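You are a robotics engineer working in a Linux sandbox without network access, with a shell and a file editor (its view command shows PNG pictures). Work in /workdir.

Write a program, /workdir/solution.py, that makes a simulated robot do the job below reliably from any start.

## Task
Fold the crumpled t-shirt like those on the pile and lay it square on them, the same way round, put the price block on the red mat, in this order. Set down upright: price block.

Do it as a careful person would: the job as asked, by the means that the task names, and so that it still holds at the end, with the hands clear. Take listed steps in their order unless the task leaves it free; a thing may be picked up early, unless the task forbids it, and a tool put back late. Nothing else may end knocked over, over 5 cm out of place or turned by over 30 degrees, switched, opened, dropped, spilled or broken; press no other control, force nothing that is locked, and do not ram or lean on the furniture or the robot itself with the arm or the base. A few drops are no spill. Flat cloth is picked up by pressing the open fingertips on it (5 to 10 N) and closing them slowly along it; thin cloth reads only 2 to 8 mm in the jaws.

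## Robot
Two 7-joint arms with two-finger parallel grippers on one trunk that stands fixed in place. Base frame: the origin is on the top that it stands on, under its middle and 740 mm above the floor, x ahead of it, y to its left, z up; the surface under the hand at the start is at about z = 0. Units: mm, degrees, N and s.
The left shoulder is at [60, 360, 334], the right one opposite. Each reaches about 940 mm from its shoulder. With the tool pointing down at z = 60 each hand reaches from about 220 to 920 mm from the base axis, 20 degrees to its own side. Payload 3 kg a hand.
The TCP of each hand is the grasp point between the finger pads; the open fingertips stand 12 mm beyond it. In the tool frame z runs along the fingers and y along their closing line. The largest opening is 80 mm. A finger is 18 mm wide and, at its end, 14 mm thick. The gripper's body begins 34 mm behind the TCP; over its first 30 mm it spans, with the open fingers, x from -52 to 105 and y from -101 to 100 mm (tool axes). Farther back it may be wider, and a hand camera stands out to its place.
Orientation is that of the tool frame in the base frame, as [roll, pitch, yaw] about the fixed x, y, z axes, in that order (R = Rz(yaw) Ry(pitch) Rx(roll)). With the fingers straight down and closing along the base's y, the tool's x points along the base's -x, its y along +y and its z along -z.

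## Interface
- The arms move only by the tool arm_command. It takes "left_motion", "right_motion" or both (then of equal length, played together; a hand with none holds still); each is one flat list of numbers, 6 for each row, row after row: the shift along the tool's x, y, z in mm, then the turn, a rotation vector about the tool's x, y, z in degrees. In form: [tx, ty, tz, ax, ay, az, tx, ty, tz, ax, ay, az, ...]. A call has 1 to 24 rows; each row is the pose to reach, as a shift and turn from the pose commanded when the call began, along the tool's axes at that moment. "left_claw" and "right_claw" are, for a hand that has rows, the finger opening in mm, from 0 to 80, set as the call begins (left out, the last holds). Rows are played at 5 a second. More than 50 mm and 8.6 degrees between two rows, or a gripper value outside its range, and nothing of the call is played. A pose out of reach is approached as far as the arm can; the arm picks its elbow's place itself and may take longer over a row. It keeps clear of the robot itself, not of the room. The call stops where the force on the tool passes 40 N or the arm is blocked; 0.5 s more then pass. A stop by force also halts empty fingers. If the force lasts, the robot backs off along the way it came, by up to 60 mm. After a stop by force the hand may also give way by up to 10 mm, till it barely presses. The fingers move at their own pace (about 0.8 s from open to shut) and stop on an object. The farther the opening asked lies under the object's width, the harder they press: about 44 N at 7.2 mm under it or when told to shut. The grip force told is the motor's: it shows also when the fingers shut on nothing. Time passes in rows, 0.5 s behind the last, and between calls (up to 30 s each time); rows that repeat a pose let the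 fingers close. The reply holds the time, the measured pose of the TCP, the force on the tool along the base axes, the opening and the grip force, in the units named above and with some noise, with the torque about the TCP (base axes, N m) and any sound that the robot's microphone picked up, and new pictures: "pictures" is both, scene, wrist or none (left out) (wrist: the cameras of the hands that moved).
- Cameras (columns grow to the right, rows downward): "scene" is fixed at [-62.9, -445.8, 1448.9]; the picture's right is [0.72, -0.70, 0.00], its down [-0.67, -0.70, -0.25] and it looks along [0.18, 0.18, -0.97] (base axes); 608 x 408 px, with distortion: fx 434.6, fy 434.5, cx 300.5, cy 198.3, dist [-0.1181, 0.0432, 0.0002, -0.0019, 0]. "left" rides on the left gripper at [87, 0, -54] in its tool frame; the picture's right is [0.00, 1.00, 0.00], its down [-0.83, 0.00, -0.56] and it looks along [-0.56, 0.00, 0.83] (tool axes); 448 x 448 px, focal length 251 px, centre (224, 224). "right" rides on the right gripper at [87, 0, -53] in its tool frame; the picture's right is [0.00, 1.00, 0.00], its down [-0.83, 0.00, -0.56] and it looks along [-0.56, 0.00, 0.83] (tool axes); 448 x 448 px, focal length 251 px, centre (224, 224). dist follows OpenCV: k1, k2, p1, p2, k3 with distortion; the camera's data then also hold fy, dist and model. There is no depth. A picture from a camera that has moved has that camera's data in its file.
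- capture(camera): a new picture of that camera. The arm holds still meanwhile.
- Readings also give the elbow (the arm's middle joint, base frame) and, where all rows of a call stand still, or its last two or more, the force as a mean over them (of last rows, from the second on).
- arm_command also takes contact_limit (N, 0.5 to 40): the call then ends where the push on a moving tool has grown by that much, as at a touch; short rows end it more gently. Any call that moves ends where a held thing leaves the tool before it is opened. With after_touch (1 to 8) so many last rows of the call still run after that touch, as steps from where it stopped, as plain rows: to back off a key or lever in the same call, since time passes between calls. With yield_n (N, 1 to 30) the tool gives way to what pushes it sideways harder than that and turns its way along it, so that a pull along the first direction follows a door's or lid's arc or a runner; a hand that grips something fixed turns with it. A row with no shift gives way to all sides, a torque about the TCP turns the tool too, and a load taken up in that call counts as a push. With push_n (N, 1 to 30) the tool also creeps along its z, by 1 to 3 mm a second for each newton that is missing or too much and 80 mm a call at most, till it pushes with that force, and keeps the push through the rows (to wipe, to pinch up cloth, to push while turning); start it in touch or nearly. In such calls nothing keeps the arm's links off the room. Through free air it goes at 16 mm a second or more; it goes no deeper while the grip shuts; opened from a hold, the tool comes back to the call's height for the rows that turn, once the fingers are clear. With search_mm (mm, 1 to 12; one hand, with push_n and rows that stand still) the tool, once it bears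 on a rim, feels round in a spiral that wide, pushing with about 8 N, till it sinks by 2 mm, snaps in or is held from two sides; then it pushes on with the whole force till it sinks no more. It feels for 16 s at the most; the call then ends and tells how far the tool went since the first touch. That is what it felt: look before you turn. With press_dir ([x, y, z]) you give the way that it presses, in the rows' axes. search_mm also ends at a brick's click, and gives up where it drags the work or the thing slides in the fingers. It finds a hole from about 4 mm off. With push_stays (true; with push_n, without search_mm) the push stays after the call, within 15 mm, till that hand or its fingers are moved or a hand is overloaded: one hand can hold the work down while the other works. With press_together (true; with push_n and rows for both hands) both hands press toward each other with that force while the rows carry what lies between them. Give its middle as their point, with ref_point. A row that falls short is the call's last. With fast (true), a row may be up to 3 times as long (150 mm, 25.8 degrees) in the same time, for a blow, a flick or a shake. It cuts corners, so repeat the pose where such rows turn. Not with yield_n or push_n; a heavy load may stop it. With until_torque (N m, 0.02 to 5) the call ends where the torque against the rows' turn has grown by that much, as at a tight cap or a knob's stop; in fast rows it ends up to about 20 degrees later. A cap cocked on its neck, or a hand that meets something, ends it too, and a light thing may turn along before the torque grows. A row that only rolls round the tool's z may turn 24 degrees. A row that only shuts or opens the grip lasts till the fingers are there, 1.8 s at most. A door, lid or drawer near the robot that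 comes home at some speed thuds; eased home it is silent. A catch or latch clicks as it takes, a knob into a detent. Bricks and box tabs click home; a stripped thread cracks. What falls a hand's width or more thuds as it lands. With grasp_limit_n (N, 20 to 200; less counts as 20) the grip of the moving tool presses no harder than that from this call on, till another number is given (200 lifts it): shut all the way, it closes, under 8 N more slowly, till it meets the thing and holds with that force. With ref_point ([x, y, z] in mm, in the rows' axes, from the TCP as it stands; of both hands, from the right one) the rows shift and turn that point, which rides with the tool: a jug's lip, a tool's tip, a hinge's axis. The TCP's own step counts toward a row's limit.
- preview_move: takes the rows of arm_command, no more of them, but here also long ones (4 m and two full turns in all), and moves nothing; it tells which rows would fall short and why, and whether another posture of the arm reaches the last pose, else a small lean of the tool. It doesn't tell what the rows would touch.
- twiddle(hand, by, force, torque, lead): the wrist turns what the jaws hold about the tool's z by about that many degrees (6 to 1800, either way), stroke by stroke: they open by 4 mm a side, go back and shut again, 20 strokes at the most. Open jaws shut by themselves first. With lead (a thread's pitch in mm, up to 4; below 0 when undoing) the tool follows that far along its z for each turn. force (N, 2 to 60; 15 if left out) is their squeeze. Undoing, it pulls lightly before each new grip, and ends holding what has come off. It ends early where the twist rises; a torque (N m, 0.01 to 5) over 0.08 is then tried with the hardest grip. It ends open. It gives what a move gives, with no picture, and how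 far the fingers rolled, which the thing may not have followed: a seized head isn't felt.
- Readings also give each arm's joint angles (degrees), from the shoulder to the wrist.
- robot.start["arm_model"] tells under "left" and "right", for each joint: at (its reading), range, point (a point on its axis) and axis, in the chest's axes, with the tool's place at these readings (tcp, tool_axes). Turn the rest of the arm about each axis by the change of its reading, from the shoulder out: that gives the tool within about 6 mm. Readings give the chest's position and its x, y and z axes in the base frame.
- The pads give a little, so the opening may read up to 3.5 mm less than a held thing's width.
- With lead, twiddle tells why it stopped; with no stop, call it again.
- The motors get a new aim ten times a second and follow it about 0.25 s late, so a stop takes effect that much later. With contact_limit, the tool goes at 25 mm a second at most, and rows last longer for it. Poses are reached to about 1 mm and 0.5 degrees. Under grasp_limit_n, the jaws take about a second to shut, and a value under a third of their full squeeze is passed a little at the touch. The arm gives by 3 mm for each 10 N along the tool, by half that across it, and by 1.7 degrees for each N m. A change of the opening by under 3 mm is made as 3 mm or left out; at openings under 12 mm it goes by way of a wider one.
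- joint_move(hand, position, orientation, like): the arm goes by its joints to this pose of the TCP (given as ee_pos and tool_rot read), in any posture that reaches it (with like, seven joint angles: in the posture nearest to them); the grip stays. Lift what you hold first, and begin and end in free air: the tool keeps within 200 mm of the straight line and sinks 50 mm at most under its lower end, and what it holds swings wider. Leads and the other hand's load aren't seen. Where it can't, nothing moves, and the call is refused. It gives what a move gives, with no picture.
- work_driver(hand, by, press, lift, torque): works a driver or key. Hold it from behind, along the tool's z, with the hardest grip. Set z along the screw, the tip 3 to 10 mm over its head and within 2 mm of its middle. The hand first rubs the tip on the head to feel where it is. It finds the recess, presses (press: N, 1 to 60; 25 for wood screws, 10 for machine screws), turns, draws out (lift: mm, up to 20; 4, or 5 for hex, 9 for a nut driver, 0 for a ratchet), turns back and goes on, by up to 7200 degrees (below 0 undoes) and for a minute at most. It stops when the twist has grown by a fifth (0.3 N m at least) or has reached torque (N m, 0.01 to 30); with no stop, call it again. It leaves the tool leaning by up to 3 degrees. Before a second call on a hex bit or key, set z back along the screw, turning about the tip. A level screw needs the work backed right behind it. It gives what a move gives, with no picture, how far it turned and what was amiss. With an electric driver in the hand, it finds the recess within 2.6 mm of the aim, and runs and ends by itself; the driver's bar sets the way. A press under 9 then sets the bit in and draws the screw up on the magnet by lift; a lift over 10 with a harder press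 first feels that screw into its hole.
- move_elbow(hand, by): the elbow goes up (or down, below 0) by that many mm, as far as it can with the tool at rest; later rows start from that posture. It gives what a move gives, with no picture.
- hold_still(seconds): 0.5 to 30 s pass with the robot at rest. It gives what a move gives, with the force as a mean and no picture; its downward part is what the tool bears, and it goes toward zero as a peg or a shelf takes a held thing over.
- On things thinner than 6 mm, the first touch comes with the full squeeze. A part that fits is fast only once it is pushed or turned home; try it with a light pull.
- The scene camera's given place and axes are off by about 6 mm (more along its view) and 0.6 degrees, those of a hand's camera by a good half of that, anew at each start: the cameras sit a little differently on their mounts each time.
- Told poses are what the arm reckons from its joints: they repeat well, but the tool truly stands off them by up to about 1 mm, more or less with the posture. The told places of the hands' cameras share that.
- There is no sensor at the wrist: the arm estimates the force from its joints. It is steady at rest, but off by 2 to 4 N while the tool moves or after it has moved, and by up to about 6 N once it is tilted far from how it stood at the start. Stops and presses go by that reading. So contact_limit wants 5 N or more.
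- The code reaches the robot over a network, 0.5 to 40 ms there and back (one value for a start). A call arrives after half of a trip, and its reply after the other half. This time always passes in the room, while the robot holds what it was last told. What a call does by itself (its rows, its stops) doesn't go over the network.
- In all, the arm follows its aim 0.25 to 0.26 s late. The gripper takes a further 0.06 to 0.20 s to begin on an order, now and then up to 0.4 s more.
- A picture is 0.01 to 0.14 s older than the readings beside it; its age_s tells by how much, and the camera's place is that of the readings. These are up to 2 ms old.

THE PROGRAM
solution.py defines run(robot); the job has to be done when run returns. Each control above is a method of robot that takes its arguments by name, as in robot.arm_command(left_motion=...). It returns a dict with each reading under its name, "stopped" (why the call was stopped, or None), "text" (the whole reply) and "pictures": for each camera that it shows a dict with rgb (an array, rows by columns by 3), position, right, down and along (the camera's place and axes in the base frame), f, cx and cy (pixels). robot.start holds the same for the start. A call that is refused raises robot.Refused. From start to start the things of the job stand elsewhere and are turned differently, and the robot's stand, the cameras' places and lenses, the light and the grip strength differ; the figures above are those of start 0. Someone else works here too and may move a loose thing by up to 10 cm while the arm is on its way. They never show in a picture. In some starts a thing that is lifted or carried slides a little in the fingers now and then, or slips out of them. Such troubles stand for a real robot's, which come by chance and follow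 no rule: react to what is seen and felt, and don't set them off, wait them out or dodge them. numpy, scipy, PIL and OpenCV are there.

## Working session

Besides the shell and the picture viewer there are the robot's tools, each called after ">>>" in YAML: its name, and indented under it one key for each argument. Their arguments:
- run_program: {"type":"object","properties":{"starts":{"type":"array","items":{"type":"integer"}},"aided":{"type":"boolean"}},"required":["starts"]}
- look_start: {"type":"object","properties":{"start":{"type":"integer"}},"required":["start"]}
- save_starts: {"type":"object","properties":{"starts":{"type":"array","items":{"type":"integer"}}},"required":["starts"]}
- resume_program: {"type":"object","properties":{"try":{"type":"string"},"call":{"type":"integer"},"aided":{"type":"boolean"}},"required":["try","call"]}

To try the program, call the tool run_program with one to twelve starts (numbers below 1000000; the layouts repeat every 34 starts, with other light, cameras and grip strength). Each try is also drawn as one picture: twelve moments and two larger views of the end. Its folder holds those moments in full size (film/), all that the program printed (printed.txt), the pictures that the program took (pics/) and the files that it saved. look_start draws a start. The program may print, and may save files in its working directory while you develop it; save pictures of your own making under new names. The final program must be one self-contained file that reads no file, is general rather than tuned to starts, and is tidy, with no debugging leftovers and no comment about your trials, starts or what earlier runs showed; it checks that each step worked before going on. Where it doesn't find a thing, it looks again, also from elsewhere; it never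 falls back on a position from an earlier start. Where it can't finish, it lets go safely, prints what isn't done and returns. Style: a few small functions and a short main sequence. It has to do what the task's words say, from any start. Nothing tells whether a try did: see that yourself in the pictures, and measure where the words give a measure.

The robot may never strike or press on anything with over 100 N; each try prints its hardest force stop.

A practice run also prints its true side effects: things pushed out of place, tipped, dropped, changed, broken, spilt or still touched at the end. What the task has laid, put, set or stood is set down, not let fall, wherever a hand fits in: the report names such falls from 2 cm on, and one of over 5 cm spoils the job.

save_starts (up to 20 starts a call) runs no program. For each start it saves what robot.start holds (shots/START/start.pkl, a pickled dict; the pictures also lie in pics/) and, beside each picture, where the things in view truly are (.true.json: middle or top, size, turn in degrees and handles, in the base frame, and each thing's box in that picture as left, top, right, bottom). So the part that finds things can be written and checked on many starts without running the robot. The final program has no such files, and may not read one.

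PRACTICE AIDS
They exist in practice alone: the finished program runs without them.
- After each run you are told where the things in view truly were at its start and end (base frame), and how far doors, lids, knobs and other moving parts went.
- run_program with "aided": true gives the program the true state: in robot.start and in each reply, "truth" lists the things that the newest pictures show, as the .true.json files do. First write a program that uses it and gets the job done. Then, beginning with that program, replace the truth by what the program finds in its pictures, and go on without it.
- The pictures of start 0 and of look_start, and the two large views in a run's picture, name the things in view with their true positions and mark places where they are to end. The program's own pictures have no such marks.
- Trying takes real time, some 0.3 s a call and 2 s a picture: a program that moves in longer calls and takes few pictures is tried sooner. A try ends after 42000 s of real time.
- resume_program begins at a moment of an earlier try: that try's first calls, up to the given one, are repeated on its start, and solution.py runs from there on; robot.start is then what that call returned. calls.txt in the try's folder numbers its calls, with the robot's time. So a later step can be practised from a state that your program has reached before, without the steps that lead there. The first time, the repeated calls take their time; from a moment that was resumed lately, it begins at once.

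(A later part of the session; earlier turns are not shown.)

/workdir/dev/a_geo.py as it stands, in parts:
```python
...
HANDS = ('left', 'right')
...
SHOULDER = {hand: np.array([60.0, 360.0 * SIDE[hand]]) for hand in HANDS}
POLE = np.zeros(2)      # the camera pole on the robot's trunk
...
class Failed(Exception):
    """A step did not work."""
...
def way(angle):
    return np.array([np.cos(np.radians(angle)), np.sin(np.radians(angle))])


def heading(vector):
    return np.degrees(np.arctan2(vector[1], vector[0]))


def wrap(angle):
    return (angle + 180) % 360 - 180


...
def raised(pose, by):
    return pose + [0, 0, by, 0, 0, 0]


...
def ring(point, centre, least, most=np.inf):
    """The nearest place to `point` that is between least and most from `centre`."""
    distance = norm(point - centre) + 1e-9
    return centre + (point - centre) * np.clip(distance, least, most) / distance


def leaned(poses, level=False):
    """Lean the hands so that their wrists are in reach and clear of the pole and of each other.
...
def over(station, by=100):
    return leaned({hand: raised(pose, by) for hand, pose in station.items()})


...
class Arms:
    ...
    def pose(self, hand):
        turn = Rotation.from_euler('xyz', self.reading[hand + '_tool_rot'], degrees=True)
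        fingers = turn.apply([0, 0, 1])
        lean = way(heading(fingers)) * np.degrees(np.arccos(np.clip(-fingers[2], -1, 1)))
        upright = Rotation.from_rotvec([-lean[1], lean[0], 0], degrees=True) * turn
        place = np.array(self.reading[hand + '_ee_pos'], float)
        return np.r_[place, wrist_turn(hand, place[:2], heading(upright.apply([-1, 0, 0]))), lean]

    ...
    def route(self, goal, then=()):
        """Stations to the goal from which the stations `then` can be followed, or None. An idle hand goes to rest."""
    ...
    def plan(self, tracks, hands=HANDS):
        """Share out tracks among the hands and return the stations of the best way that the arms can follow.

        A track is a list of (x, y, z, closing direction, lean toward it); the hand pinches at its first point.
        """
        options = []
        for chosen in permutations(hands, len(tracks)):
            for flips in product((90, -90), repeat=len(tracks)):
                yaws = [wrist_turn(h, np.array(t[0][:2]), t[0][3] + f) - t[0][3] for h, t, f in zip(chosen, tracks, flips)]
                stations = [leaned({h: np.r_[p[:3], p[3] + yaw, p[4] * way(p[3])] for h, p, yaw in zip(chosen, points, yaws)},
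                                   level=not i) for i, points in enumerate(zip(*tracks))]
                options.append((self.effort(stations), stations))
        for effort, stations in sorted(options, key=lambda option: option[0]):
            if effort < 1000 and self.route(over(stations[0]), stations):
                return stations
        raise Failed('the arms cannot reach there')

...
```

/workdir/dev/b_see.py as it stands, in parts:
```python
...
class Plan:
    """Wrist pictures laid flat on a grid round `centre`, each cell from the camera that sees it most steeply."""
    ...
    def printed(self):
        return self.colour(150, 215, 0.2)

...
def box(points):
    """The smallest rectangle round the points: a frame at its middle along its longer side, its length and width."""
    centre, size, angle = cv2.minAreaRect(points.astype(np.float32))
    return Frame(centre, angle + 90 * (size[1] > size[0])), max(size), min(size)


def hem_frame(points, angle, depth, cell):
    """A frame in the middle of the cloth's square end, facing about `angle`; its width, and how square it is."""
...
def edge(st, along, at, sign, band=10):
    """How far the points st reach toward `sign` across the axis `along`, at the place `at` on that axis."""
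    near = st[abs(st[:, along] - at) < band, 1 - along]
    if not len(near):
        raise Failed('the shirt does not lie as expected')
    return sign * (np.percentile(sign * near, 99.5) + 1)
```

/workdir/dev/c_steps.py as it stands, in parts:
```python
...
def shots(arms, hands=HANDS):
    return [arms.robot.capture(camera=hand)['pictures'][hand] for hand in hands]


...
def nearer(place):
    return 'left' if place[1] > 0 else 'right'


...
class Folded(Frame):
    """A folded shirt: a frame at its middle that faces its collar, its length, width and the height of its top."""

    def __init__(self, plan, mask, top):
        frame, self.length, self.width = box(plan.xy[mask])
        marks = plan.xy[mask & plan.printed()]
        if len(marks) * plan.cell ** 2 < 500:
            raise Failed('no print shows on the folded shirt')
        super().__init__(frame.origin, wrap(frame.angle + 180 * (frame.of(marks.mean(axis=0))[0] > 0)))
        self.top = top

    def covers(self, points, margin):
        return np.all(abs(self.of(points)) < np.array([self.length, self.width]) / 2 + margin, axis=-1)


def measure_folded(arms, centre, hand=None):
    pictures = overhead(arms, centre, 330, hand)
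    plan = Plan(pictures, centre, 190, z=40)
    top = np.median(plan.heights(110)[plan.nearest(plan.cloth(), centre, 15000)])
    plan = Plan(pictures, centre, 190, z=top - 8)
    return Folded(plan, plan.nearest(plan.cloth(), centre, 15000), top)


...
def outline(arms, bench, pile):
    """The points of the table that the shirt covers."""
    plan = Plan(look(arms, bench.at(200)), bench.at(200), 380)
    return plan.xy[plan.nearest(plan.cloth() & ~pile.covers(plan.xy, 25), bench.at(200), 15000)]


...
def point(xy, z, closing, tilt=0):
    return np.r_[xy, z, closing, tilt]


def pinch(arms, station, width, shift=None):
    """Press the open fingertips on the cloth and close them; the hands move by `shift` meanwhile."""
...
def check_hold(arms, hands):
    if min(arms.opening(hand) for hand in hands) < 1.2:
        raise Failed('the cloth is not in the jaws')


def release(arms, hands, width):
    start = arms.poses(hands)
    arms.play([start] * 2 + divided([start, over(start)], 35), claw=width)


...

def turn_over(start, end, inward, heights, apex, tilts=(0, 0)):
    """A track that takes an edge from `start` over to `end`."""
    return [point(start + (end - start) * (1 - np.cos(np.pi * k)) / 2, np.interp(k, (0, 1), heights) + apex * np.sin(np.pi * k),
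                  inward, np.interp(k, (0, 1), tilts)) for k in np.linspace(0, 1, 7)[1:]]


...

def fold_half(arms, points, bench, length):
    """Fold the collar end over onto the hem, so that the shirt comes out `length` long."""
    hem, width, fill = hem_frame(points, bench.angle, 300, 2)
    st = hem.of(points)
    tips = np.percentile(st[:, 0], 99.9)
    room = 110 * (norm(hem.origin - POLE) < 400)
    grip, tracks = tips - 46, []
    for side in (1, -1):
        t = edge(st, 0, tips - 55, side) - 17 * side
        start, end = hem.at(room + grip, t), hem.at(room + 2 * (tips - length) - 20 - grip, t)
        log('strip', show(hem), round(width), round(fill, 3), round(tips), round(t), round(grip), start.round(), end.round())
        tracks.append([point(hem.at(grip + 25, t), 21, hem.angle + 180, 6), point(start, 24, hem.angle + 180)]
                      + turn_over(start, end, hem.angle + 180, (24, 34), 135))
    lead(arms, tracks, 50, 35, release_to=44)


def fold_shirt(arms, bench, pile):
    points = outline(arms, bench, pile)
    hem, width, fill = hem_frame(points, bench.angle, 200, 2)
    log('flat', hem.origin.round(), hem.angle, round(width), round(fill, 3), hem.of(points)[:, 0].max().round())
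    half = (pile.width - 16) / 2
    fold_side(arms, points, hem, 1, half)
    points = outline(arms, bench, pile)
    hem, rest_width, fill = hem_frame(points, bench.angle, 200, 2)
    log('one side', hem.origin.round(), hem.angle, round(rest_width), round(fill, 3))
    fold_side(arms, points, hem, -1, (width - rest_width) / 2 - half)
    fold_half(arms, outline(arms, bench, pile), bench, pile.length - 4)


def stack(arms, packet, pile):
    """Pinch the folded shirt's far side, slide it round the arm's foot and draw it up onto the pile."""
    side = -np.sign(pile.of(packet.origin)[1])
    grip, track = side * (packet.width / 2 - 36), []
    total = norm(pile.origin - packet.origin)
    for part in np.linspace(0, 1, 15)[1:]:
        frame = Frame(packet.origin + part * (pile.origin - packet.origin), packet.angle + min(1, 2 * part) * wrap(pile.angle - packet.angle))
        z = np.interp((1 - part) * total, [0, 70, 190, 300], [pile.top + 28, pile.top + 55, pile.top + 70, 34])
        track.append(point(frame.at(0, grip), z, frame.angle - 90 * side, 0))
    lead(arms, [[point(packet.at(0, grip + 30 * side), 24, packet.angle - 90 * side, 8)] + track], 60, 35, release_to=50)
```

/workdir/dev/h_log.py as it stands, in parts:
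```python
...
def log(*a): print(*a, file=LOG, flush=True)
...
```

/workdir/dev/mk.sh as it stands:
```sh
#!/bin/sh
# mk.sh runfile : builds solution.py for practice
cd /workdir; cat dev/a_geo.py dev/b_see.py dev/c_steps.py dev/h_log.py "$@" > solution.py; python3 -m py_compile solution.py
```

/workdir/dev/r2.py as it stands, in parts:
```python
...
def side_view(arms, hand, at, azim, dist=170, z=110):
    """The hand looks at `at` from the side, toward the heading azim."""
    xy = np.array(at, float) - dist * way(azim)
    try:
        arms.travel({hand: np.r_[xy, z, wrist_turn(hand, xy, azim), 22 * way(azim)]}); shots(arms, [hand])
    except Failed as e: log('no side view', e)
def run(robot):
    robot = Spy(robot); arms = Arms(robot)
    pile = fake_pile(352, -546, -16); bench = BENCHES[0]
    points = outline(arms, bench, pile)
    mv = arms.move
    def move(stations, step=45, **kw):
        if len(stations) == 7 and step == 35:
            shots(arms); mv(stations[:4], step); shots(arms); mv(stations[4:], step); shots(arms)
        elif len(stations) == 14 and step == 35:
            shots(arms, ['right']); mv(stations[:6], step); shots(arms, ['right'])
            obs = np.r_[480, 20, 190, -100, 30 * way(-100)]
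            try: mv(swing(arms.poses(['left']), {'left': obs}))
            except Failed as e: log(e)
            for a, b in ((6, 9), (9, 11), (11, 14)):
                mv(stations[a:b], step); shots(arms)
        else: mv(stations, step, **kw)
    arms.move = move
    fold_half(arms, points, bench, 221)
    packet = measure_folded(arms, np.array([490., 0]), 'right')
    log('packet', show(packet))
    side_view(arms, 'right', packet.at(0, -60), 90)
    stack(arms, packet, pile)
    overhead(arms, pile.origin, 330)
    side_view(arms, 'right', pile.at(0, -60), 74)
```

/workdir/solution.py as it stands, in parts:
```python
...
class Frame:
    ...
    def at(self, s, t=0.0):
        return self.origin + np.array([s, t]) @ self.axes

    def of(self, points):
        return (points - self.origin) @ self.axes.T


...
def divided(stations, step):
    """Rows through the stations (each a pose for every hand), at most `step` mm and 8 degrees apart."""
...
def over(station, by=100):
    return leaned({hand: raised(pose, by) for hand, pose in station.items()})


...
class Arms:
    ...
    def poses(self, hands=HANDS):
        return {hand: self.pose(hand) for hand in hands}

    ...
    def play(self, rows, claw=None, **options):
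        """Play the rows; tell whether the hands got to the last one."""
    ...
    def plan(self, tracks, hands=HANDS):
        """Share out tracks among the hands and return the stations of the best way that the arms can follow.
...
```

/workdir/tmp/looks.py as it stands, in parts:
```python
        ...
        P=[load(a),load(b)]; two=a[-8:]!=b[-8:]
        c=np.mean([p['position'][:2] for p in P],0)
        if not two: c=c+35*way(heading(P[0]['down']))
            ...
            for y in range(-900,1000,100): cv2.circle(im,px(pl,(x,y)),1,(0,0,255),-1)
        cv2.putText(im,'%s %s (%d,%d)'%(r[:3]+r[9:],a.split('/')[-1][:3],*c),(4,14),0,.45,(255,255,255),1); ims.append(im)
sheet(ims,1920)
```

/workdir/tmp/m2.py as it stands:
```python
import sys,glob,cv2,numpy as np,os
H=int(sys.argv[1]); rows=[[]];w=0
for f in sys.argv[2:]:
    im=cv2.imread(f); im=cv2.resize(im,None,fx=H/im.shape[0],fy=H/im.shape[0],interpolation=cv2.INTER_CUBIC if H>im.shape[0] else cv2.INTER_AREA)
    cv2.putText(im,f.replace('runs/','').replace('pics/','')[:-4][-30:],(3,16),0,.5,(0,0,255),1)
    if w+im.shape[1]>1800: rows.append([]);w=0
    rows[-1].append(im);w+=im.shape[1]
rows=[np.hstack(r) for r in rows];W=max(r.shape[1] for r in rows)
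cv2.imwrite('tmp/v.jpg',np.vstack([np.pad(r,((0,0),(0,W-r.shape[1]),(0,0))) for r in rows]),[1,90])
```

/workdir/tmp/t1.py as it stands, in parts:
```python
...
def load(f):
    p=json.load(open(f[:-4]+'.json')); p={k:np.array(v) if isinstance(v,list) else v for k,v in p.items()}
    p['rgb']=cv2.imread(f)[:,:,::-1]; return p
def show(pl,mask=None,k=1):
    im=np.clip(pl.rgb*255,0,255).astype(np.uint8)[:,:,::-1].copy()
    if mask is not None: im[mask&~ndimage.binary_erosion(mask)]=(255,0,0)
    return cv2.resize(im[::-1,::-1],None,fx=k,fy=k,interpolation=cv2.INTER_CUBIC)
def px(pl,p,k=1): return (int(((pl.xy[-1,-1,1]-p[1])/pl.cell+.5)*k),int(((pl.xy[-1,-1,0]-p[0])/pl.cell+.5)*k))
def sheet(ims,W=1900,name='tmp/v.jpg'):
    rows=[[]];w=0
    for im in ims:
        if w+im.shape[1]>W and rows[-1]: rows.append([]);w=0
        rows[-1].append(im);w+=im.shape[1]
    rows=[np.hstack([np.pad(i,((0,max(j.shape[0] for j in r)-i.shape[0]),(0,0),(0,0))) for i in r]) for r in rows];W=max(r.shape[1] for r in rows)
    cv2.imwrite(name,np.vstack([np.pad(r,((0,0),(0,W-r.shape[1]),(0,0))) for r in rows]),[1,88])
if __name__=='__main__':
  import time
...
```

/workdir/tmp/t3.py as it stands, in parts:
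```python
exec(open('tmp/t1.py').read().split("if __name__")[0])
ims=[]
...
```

View /workdir/tmp/v.jpg

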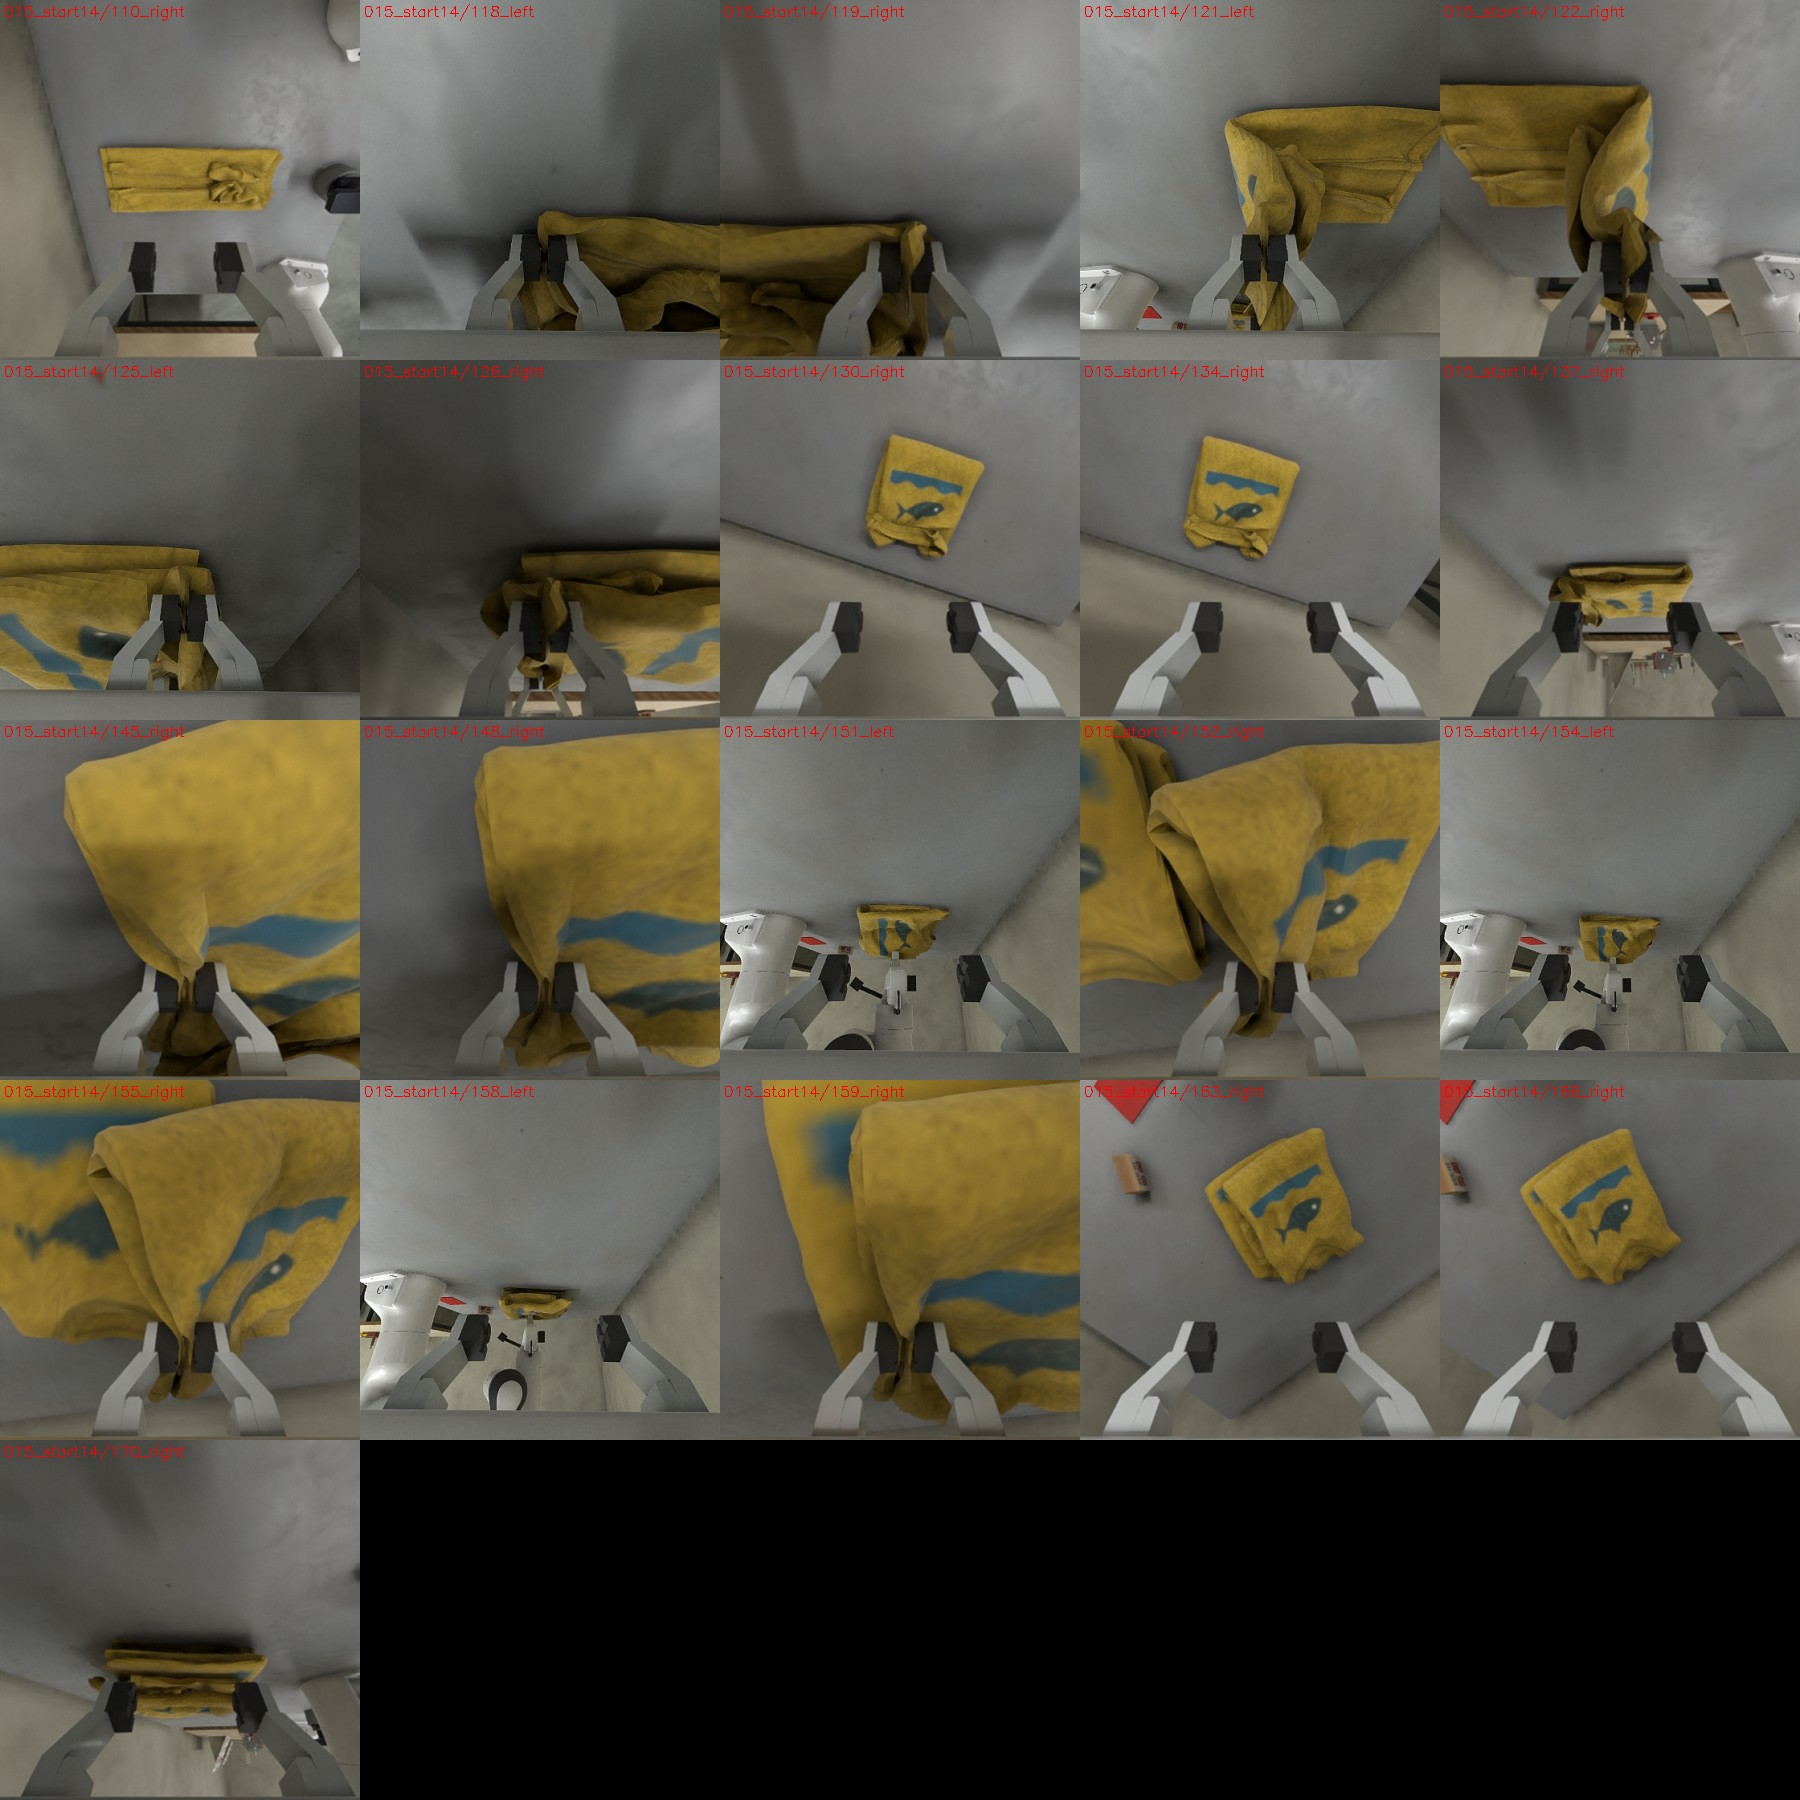

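```bash
cd /workdir; cat > tmp/p1.py <<'E'
# p1.py z K run picA picB [run picA picB ...] : pair laid flat
exec(open('tmp/t1.py').read().split("if __name__")[0])
z=float(sys.argv[1]); K=float(sys.argv[2]); ims=[]; A=sys.argv[3:]
for r,a,b in zip(A[::3],A[1::3],A[2::3]):
    P=[load(glob.glob(f'runs/{r}/pics/{int(k):03d}_*.png')[0]) for k in (a,b)]
    c=np.mean([p['position'][:2] for p in P],0)+35*way(heading(P[0]['down']))
    pl=Plan(P,c,170,cell=1/K,z=z); im=show(pl)
    for x in range(-100,800,50):
        for y in range(-900,1000,50): cv2.circle(im,px(pl,(x,y)),1+(x%100==0 and y%100==0),(0,0,255),-1)
    cv2.putText(im,'%s %s (%d,%d)'%(r,a,*c),(4,14),0,.45,(255,255,255),1); ims.append(im)
sheet(ims,1920)
E
python3 tmp/p1.py 20 1.7 015_start14 130 134; cp tmp/v.jpg tmp/m0.jpg; python3 tmp/p1.py 50 1.7 015_start14 163 166; cp tmp/v.jpg tmp/m1.jpg; python3 -c "
import cv2,numpy as np
a=cv2.imread('/workdir/runs/015_start14/pics/170_right.png')[::-1,::-1][140:290,100:340]; b=cv2.imread('/workdir/runs/015_start14/pics/137_right.png')[::-1,::-1][100:250,100:340]
s=cv2.resize(np.vstack([b,a]),None,fx=578/300,fy=578/300,interpolation=cv2.INTER_CUBIC)[:578]
cv2.imwrite('/workdir/tmp/v.jpg',np.hstack([cv2.imread('/workdir/tmp/m0.jpg')[:578],cv2.imread('/workdir/tmp/m1.jpg')[:578],s]))"
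```

```text
(no output)
```

View /workdir/tmp/v.jpg

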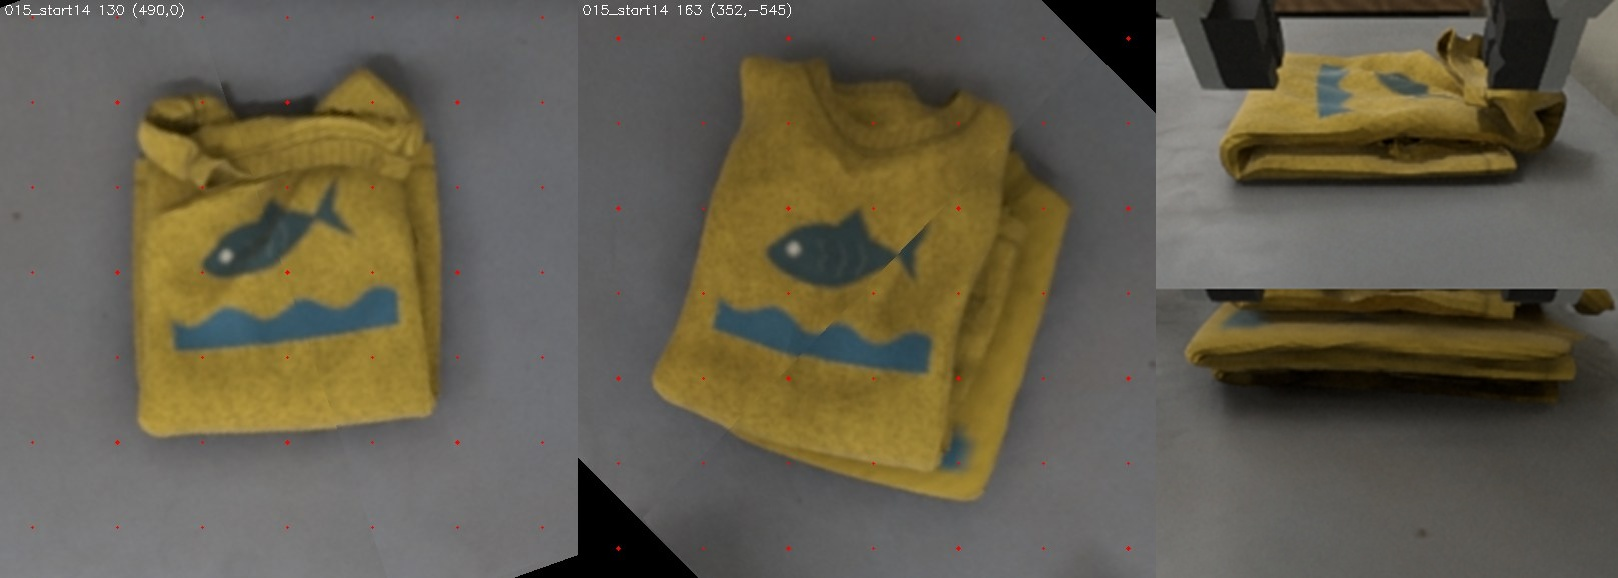

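```bash
cd /workdir; python3 - <<'E'
c=open('dev/c_steps.py').read()
i=c.index("def release"); j=c.index("def turn_over")
c=c[:i]+'''def release(arms, hands, width, wipe=()):
    """Open the jaws, draw them along the stations `wipe` so that the cloth slides out, and lift them."""
    way_out = [arms.poses(hands), *wipe]
    arms.play(way_out[:1] * 3 + divided(way_out, 15) + divided([way_out[-1], over(way_out[-1])], 35), claw=width)


def lead(arms, tracks, width, step=45, release_to=None, wipe=0):
    """Pinch the cloth at the tracks' first points, take it along them and let go before their last `wipe` points."""
    stations = arms.plan(tracks)
    held = len(stations) - wipe
    pinch(arms, stations[0], width, way(tracks[0][0][3]) * width / 2)
    arms.move(stations[1:held], step)
    check_hold(arms, stations[0])
    release(arms, stations[0], release_to or width, stations[held:])


'''+c[j:]
c=c.replace('''                      + turn_over(start, end, hem.angle + 180, (24, 34), 135))
    lead(arms, tracks, 50, 35, release_to=44)''','''                      + turn_over(start, end, hem.angle + 180, (24, 34), 135) + [point(end - 32 * way(hem.angle), 42, hem.angle + 180, 22)])
    lead(arms, tracks, 50, 35, release_to=18, wipe=1)''')
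i=c.index("def stack")
c=c[:i]+'''def stack(arms, packet, pile):
    """Lift the folded shirt by its far side and lay it on the pile, near side first."""
    side = -np.sign(pile.of(packet.origin)[1])
    grip = packet.width / 2 - 36

    def arc(frame, floor, places):
        return [point(frame.at(0, side * t), floor + z, frame.angle - 90 * side) for t, z in places]

    track = (arc(packet, 0, [(grip, 50), (30, 115), (-20, 160), (-60, 200), (-60, 250)])
             + arc(pile, pile.top, [(-75, 210), (-70, 165), (-45, 135), (0, 105), (35, 70), (grip + 14, 28)]))
    lead(arms, [[point(packet.at(0, side * (grip + 30)), 22, packet.angle - 90 * side, 8)] + track], 60, 35, release_to=40)
'''
open('dev/c_steps.py','w').write(c)
r=open('dev/r2.py').read()
i=r.index("        if len(stations) == 7"); j=r.index("        else: mv")
r=r[:i]+'''        if len(stations) == 11 and step == 35:
            mv(stations[:3], step); shots(arms); mv(stations[3:5], step); shots(arms)
            mv(stations[5:7], step); shots(arms, ['right']); mv(stations[7:9], step); shots(arms, ['right']); mv(stations[9:], step); shots(arms, ['right'])
'''+r[j:]
r=r.replace("    side_view(arms, 'right', packet.at(0, -60), 90)\n","""    import __main__
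    globals()['rest'] = lambda hand, old=rest: np.r_[500, 260, 170, -90, 0, -20.] if hand == 'left' else old(hand)
""").replace("    side_view(arms, 'right', pile.at(0, -60), 74)\n","    side_view(arms, 'right', pile.at(0, -60), 74, 200, 170)\n").replace("    import __main__\n","")
open('dev/r2.py','w').write(r)
E
dev/mk.sh dev/r2.py; tail -22 solution.py
```

```text
    xy = np.array(at, float) - dist * way(azim)
    try:
        arms.travel({hand: np.r_[xy, z, wrist_turn(hand, xy, azim), 22 * way(azim)]}); shots(arms, [hand])
    except Failed as e: log('no side view', e)
def run(robot):
    robot = Spy(robot); arms = Arms(robot)
    pile = fake_pile(352, -546, -16); bench = BENCHES[0]
    points = outline(arms, bench, pile)
    mv = arms.move
    def move(stations, step=45, **kw):
        if len(stations) == 11 and step == 35:
            mv(stations[:3], step); shots(arms); mv(stations[3:5], step); shots(arms)
            mv(stations[5:7], step); shots(arms, ['right']); mv(stations[7:9], step); shots(arms, ['right']); mv(stations[9:], step); shots(arms, ['right'])
        else: mv(stations, step, **kw)
    arms.move = move
    fold_half(arms, points, bench, 221)
    packet = measure_folded(arms, np.array([490., 0]), 'right')
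    log('packet', show(packet))
    globals()['rest'] = lambda hand, old=rest: np.r_[500, 260, 170, -90, 0, -20.] if hand == 'left' else old(hand)
    stack(arms, packet, pile)
    overhead(arms, pile.origin, 330)
    side_view(arms, 'right', pile.at(0, -60), 74, 200, 170)
```

>>> resume_program:
  try: "013_start14"
  call: 86
  aided: true

```text
start 14: the program crashed; ended at 127 s after 8 calls; force stops 0; side effects: none; picture: runs/016_start14/film.png
truly, at the start (base frame, mm): yellow t-shirt middle [204.0, -81.0, 28.0], its own corners (two of the hem, then the upper outer ends) [[138.0, -74.0, 2.0], [182.0, -155.0, 2.0], [217.0, -176.0, 1.0], [146.0, -7.0, 1.0]], the middle of its top edge [305.0, -83.0, 2.0], 20% lying open; price block middle [116.0, -693.0, 17.0], turned 145.0 degrees; red mat top [25.0, -575.0, 3.0], turned -90.0 degrees; folded yellow t-shirt middle [352.0, -546.0, 31.0], turned -106.0 degrees
truly, at the end (base frame, mm): yellow t-shirt middle [353.0, -2.0, 8.0], its own corners (two of the hem, then the upper outer ends) [[571.0, 31.0, 12.0], [563.0, -30.0, 18.0], [270.0, -37.0, 13.0], [271.0, 20.0, 17.0]], the middle of its top edge [158.0, -13.0, 2.0], 50% lying open; price block middle [116.0, -693.0, 17.0], turned 145.0 degrees
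Traceback (most recent call last):
  File "solution.py", line 632, in run
    fold_half(arms, points, bench, 221)
    ~~~~~~~~~^^^^^^^^^^^^^^^^^^^^^^^^^^
  File "solution.py", line 551, in fold_half
    lead(arms, tracks, 50, 35, release_to=18, wipe=1)
    ~~~~^^^^^^^^^^^^^^^^^^^^^^^^^^^^^^^^^^^^^^^^^^^^^
  File "solution.py", line 440, in lead
    pinch(arms, stations[0], width, way(tracks[0][0][3]) * width / 2)
    ~~~~~^^^^^^^^^^^^^^^^^^^^^^^^^^^^^^^^^^^^^^^^^^^^^^^^^^^^^^^^^^^^
  File "solution.py", line 417, in pinch
    arms.move([{h: raised(pose, by) for h, pose in station.items()} for by in (55, 20, 6, 0)])
    ~~~~~~~~~^^^^^^^^^^^^^^^^^^^^^^^^^^^^^^^^^^^^^^^^^^^^^^^^^^^^^^^^^^^^^^^^^^^^^^^^^^^^^^^^^
  File "solution.py", line 630, in move
    else: mv(stations, step, **kw)
          ~~^^^^^^^^^^^^^^^^^^^^^^
  File "solution.py", line 182, in move
    raise Failed('an arm did not get there: %s' % (self.reading['stopped'] or 'out of reach'))
<run_path>.Failed: an arm did not get there: stopped in row 6 (right hand): the arm was blocked (arm near the robot's body); the commanded pose is now the measured one
```

```bash
cd /workdir; cat runs/016_start14/log.txt | grep -v shot | cut -c1-330; grep -n "8 arm" -A1 runs/015_start14/log.txt | cut -c1-400 | head -4; ls dev/old; sed -n 1,80p dev/kin.py
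```

```text
2 arm 4  t=121.0 real=3  l[394 150 399] F[ 1  0 -1] o30.2 r[ 395 -150  400] F[ 1  1 -1] o30.0
strip [584.   0.] 181.0 181 0.967 430 64 384 [201. -70.] [571. -64.]
strip [584.   0.] 181.0 181 0.967 430 -72 384 [199.  66.] [569.  72.]
7 arm 10  t=124.4 real=17  l[174  66 121] F[ 0  0 -1] o50.2 r[176 -70 121] F[0 0 0] o50.0
8 arm 8  t=127.1 real=22 stopped in row 6 (right hand): the arm was blocked (arm near the robot l[173  64  81] F[-1 -1 -2] o50.2 r[176 -70  80] F[ 1  0 -1] o50.0
7:8 arm 8  t=128.7 real=60  l[173  65  21] F[1 0 0] o50.2 r[176 -71  20] F[ 1  1 -1] o50.0
8-9 arm 5 push_n t=130.2 real=85  l[174  66  16] F[-1  0  7] o50.0 r[177 -70  16] F[-1  1  5] o49.7
--
33:38 arm 19  t=165.9 real=861  l[484  21 189] F[ 0 -2  0] o59.7 r[ 429 -287   31] F[1 0 1] o7.8
base0.py
e1.py
steps0.py
import numpy as np
from scipy.spatial.transform import Rotation as Rot

class Chain:
    def __init__(s, start, hand):
        m = start['arm_model'][hand]
        o = np.array(start['chest position'], float)
        s.at = np.radians(m['at']); s.lo, s.hi = np.radians(m['range']).T
        s.point = np.array(m['point']) + o
        s.axis = np.array(m['axis']); s.axis /= np.linalg.norm(s.axis, axis=1)[:, None]
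        s.tcp = np.array(m['tcp']) + o
        s.tool = Rot.from_matrix(np.array(m['tool_axes']).T).as_matrix()
        s.K = [np.cross(np.eye(3), a) for a in s.axis]
    def fk(s, q):
        R = np.eye(3); t = np.zeros(3); pts = []; axs = []
        for i in range(7):
            pts.append(R @ s.point[i] + t); axs.append(R @ s.axis[i])
            d = q[i] - s.at[i]
            Q = np.eye(3) + np.sin(d) * s.K[i] + (1 - np.cos(d)) * s.K[i] @ s.K[i]
            t = t + R @ (s.point[i] - Q @ s.point[i]); R = R @ Q
        return R @ s.tcp + t, R @ s.tool, np.array(pts), np.array(axs)
    def ik(s, p, rot, q0=None):
        Rt = rot.as_matrix(); best = None
        d = np.array(p) - s.point[0]; head = np.arctan2(d[1], d[0]) * s.axis[0][2]
        seeds = [q0] if q0 is not None else [np.array([head, 0.2, 0, 1.9, 0, 1.0, a]) for a in (-2.6, -0.8, 1.0)]
        for q in seeds:
            q = np.array(q, float)
            for it in range(60):
                x, R, pts, axs = s.fk(q)
                e = np.r_[(p - x) / 300, Rot.from_matrix(Rt @ R.T).as_rotvec()]
                J = np.vstack([np.cross(axs, x - pts).T / 300, axs.T])
                Ji = J.T @ np.linalg.inv(J @ J.T + 2e-3 * np.eye(6))
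                pull = np.zeros(7); pull[2] = -0.3 * q[2] * (it < 45)
                dq = Ji @ e + (np.eye(7) - Ji @ J) @ pull
                q = np.clip(q + dq * min(1, 0.4 / (np.abs(dq).max() + 1e-9)), s.lo + 0.05, s.hi - 0.05)
            err = np.linalg.norm(e) * 300
            if best is None or err < best[0] - 0.5: best = (err, q)
        return best
```

```bash
cd /workdir; python3 - <<'E'
c=open('dev/c_steps.py').read()
i=c.index("def fold_half"); j=c.index("def fold_shirt")
c=c[:i]+'''def fold_half(arms, points, bench):
    """Fold the strip's far end over onto its near end, so that the hem comes to the shoulders."""
    hem, width, fill = hem_frame(points, bench.angle, 300, 2)
    st = hem.of(points)
    far, near = sorted((24, np.percentile(st[:, 0], 99.9) - 46), key=lambda s: -norm(hem.at(s) - POLE))
    toward = np.sign(near - far)
    inward, room, tracks = hem.angle + 90 - 90 * toward, -toward * max(0, 190 - norm(hem.at(near) - POLE)), []
    for side in (1, -1):
        t = edge(st, 0, far + 10 * toward, side) - 17 * side
        start, end = hem.at(far + room, t), hem.at(near + room, t)
        log('strip', show(hem), round(width), round(fill, 3), round(far), round(near), round(t), start.round(), end.round())
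        tracks.append([point(hem.at(far - 22 * toward, t), 21, inward, 4), point(start, 24, inward)]
                      + turn_over(start, end, inward, (24, 42), 135) + [point(end + 28 * way(inward), 46, inward)])
    lead(arms, tracks, 44, 35, release_to=18, wipe=1)


'''+c[j:]
c=c.replace("fold_half(arms, outline(arms, bench, pile), bench, pile.length - 4)","fold_half(arms, outline(arms, bench, pile), bench)")
c=c.replace('''    """A folded shirt: a frame at its middle that faces its collar, its length, width and the height of its top."""

    def __init__(self, plan, mask, top):
        frame, self.length, self.width = box(plan.xy[mask])
        marks = plan.xy[mask & plan.printed()]
        if len(marks) * plan.cell ** 2 < 500:
            raise Failed('no print shows on the folded shirt')
        super().__init__(frame.origin, wrap(frame.angle + 180 * (frame.of(marks.mean(axis=0))[0] > 0)))
        self.top = top
''','''    """A folded shirt: a frame at its middle that faces its collar, its length, width and the height of its top."""

    def __init__(self, plan, mask, top, collar=0):
        frame, self.length, self.width = box(plan.xy[mask])
        marks = plan.xy[mask & plan.printed()]
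        self.face_up, self.top = len(marks) * plan.cell ** 2 > 1500, top
        if self.face_up:
            collar = heading(frame.origin - marks.mean(axis=0))
        super().__init__(frame.origin, wrap(frame.angle + 180 * (abs(wrap(frame.angle - collar)) > 90)))
''')
c=c.replace("def measure_folded(arms, centre, hand=None):","def measure_folded(arms, centre, hand=None, collar=0):").replace("centre, 15000), top)","centre, 15000), top, collar)")
i=c.index("def stack")
c=c[:i]+'''def stack(arms, packet, pile):
    """Lift the folded shirt by one side and lay it face up on the pile, the other side first."""
    shoulder = SHOULDER[nearer(pile.origin)]
    far = -np.sign(pile.of(shoulder)[1])
    face = 1 if packet.face_up else -1
    side, grip = far * face, packet.width / 2 - 36
    up = [point(packet.at(0, side * t), z, packet.angle - 90 * side, tilt)
          for t, z, tilt in ((grip + 30, 22, 8), (grip, 50, 12), (25, 110, 25), (-20, 160, 35), (-30, 250, 35))]
    ends = [up[-1][:2] - shoulder, pile.at(0, -40 * far) - shoulder]
    round_by = heading(ends[1]) - heading(ends[0])
    closing = up[-1][3] + round_by + wrap(pile.angle - packet.angle - round_by)
    down = [point(pile.at(0, far * t), pile.top + z, closing, 35 * face)
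            for t, z in ((-40, 205), (-38, 150), (-10, 115), (30, 70), (grip + 12, 28), (grip + 40, 28))]
    flight = [np.r_[shoulder + np.interp(k, (0, 1), norm(ends, axis=1)) * way(heading(ends[0]) + k * round_by),
                    up[-1][2:] + k * (down[0] - up[-1])[2:]] for k in (0.2, 0.4, 0.6, 0.8)]
    lead(arms, [up + flight + down], 60, 35, release_to=30, wipe=1)
'''
open('dev/c_steps.py','w').write(c)
r=open('dev/r2.py').read()
i=r.index("        if len(stations) == 11"); j=r.index("        else: mv")
r=r[:i]+'''        if len(stations) == 13 and step == 35:
            for a, b in ((0, 3), (3, 4), (4, 6), (6, 10), (10, 11), (11, 13)):
                mv(stations[a:b], step); shots(arms, HANDS if b < 8 else ['right'])
'''+r[j:]
r=r.replace("fold_half(arms, points, bench, 221)","fold_half(arms, points, bench)").replace("np.array([490., 0]), 'right')","np.array([270., 0]), 'right', 180)").replace("np.r_[500, 260, 170, -90, 0, -20.]","np.r_[520, 170, 150, -145, -16, -11.]")
open('dev/r2.py','w').write(r)
E
dev/mk.sh dev/r2.py
```

```text
(no output)
```

>>> resume_program:
  try: "013_start14"
  call: 86
  aided: true

```text
start 14: the program crashed; ended at 140 s after 16 calls; force stops 0; side effects: none; picture: runs/017_start14/film.png
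truly, at the start (base frame, mm): yellow t-shirt middle [204.0, -81.0, 28.0], its own corners (two of the hem, then the upper outer ends) [[138.0, -74.0, 2.0], [182.0, -155.0, 2.0], [217.0, -176.0, 1.0], [146.0, -7.0, 1.0]], the middle of its top edge [305.0, -83.0, 2.0], 20% lying open; price block middle [116.0, -693.0, 17.0], turned 145.0 degrees; red mat top [25.0, -575.0, 3.0], turned -90.0 degrees; folded yellow t-shirt middle [352.0, -546.0, 31.0], turned -106.0 degrees
truly, at the end (base frame, mm): yellow t-shirt middle [269.0, -4.0, 15.0], its own corners (two of the hem, then the upper outer ends) [[171.0, 24.0, 6.0], [171.0, -71.0, 13.0], [270.0, -37.0, 11.0], [273.0, 20.0, 17.0]], the middle of its top edge [158.0, -13.0, 2.0], 25% lying open
Traceback (most recent call last):
  File "solution.py", line 638, in run
    packet = measure_folded(arms, np.array([270., 0]), 'right', 180)
  File "solution.py", line 384, in measure_folded
    pictures = overhead(arms, centre, 330, hand)
  File "solution.py", line 357, in overhead
    arms.travel(leaned({hand: np.r_[xy, z, wrist_turn(hand, xy, out), -16 * way(out)]}))
    ~~~~~~~~~~~^^^^^^^^^^^^^^^^^^^^^^^^^^^^^^^^^^^^^^^^^^^^^^^^^^^^^^^^^^^^^^^^^^^^^^^^^
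  File "solution.py", line 198, in travel
    raise Failed('there is no free way for the arms')
<run_path>.Failed: there is no free way for the arms
```

```bash
cd /workdir; cat runs/017_start14/log.txt | grep -v shot | cut -c1-330; ls runs/017_start14/film; python3 tmp/m2.py 500 $(ls runs/017_start14/film/* | tail -4)
```

```text
2 arm 4  t=121.0 real=2  l[395 150 400] F[ 1  0 -1] o30.2 r[ 396 -150  400] F[ 1  2 -1] o30.0
strip [584.   0.] 181.0 181 0.967 24 386 72 [561. -72.] [199. -78.]
strip [584.   0.] 181.0 181 0.967 24 386 -71 [559.  71.] [197.  65.]
5 preview left hand would fall short: row 3, 4, 5, 6, 7, 8, 9, 10, 11, 12, 13 (row 3: the arm would meet the other arm; short by 89.0 mm and 43.0 degrees; another posture of the arm reaches the last pose) | right
6 preview left hand would fall short: row 6, 7, 8, 9, 10, 11, 12, 13, 14, 15 (row 6: the arm would meet the other arm; short by 156.0 mm and 11.0 degrees; another posture of the arm reaches the last pose) | right
9 arm 10  t=124.2 real=19  l[581  72 122] F[0 2 0] o44.3 r[583 -72 121] F[ 0  1 -1] o44.0
10 arm 5  t=125.7 real=29  l[581  72  20] F[1 0 0] o44.3 r[584 -71  21] F[0 2 0] o44.0
11 arm 5 push_n t=127.2 real=51  l[580  71  16] F[-2  1  8] o43.7 r[583 -71  17] F[-2 -2  8] o43.5
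12 arm 4  t=128.5 real=72  l[559  70  16] F[ 4 -1  6] o3.5 r[562 -70  17] F[2 2 7] o3.5
13 arm 18  t=132.7 real=127  l[196  67  40] F[0 0 0] o3.5 r[198 -79  39] F[0 0 0] o3.2
14 arm 8  t=140.1 real=218  l[168  65  68] F[ 1  0 -1] o18.4 r[171 -80  79] F[ 0  0 -1] o18.4
     ["left hand out of reach, approached as far as the arm can: row 6 (row 6: the arm would meet the robot's body; short by 11.0 mm and 0.0 degrees)"]
15 preview left hand would fall short: row 1, 2, 3 (row 1: the arm would meet the robot's body; short by 243.0 mm and 4.0 degrees; another posture of the arm reaches the last pose) | right hand would fall short: r
16 preview left hand would fall short: row 1, 2, 3, 4, 5, 6 (row 1: the arm would meet the robot's body; short by 351.0 mm and 2.0 degrees; another posture of the arm reaches the last pose)
00_120s.png
01_120s.png
02_127s.png
03_127s.png
04_127s.png
05_127s.png
06_140s.png
07_140s.png
08_140s.png
09_140s.png
10_140s.png
11_140s.png
```

View /workdir/tmp/v.jpg

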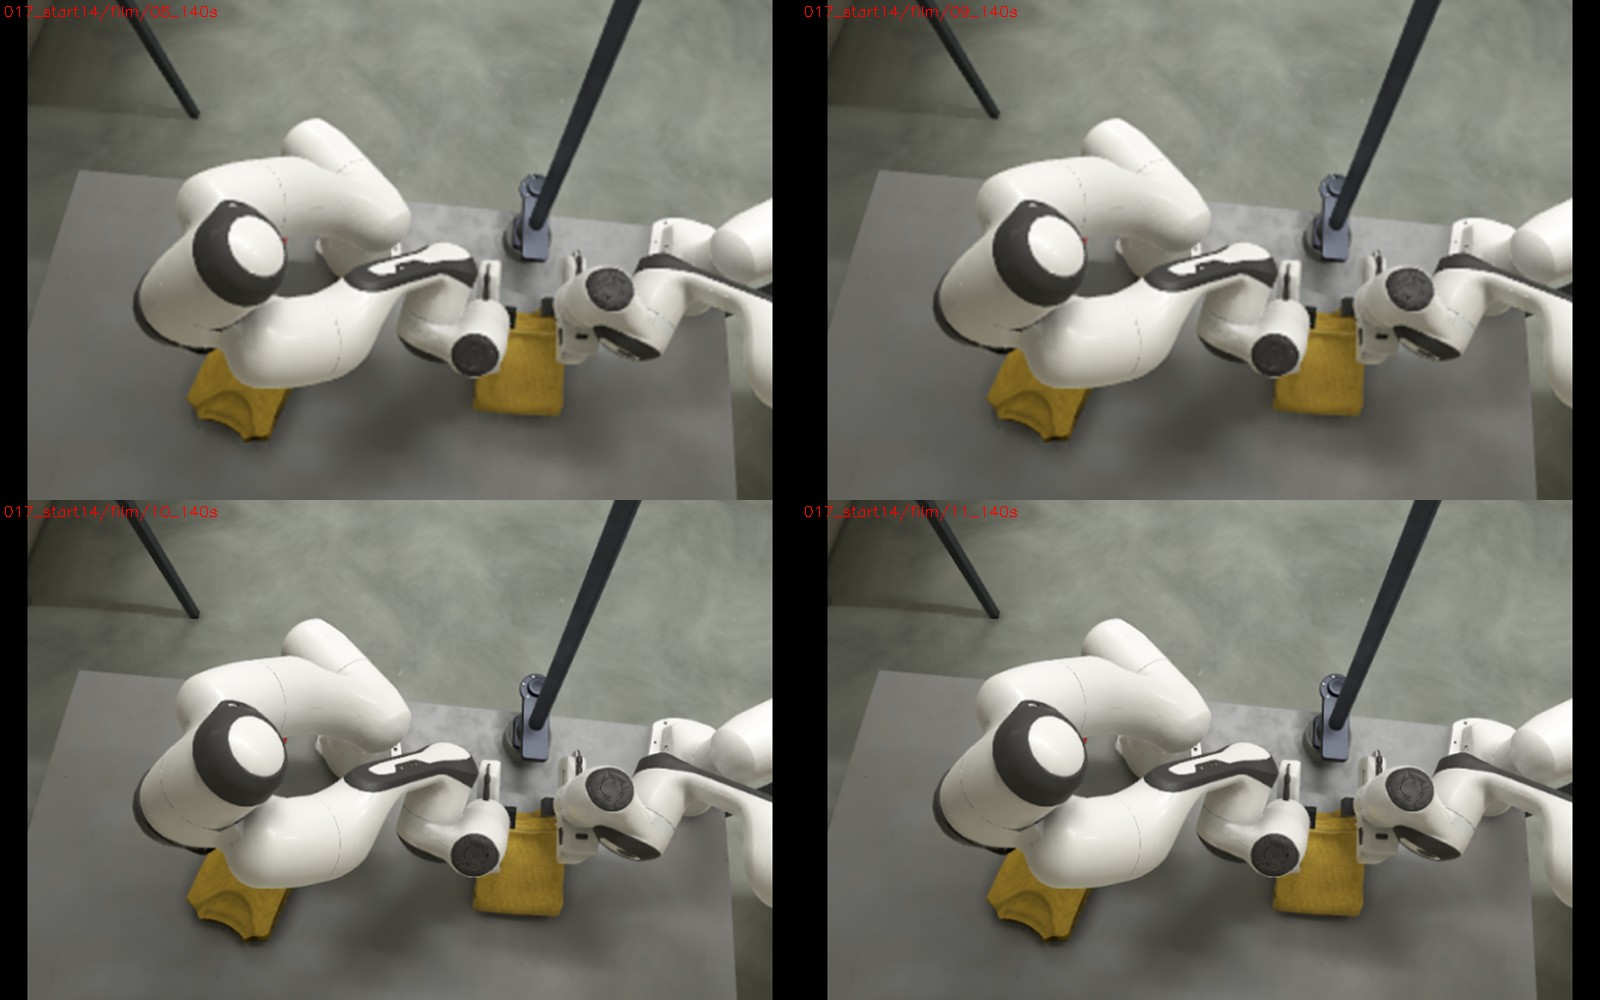

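```bash
cd /workdir; python3 - <<'E'
a=open('dev/a_geo.py').read()
a=a.replace('''    return leaned({hand: raised(pose, by) for hand, pose in station.items()})''','''    """The station raised, and drawn away from the pole."""
    return leaned({hand: np.r_[ring(pose[:2], POLE, 230), raised(pose, by)[2:]] for hand, pose in station.items()})''')
a=a.replace("self.route(over(stations[0]), stations):","self.route(over(stations[0]), stations + [over(stations[-1])]):")
open('dev/a_geo.py','w').write(a)
c=open('dev/c_steps.py').read()
c=c.replace("[point(end + 28 * way(inward), 46, inward)]","[point(end + 18 * way(inward), 44, inward)]")
open('dev/c_steps.py','w').write(c)
E
dev/mk.sh dev/r2.py
```

```text
(no output)
```

>>> resume_program:
  try: "013_start14"
  call: 86
  aided: true

```text
start 14: the program crashed; ended at 141 s after 16 calls; force stops 0; side effects: none; picture: runs/018_start14/film.png
truly, at the start (base frame, mm): yellow t-shirt middle [204.0, -81.0, 28.0], its own corners (two of the hem, then the upper outer ends) [[138.0, -74.0, 2.0], [182.0, -155.0, 2.0], [217.0, -176.0, 1.0], [146.0, -7.0, 1.0]], the middle of its top edge [305.0, -83.0, 2.0], 20% lying open; price block middle [116.0, -693.0, 17.0], turned 145.0 degrees; red mat top [25.0, -575.0, 3.0], turned -90.0 degrees; folded yellow t-shirt middle [352.0, -546.0, 31.0], turned -106.0 degrees
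truly, at the end (base frame, mm): yellow t-shirt middle [271.0, -5.0, 14.0], its own corners (two of the hem, then the upper outer ends) [[174.0, 23.0, 6.0], [175.0, -39.0, 7.0], [271.0, -37.0, 11.0], [273.0, 20.0, 17.0]], the middle of its top edge [159.0, -14.0, 2.0], 26% lying open
Traceback (most recent call last):
  File "solution.py", line 639, in run
    packet = measure_folded(arms, np.array([270., 0]), 'right', 180)
  File "solution.py", line 385, in measure_folded
    pictures = overhead(arms, centre, 330, hand)
  File "solution.py", line 358, in overhead
    arms.travel(leaned({hand: np.r_[xy, z, wrist_turn(hand, xy, out), -16 * way(out)]}))
    ~~~~~~~~~~~^^^^^^^^^^^^^^^^^^^^^^^^^^^^^^^^^^^^^^^^^^^^^^^^^^^^^^^^^^^^^^^^^^^^^^^^^
  File "solution.py", line 199, in travel
    raise Failed('there is no free way for the arms')
<run_path>.Failed: there is no free way for the arms
```

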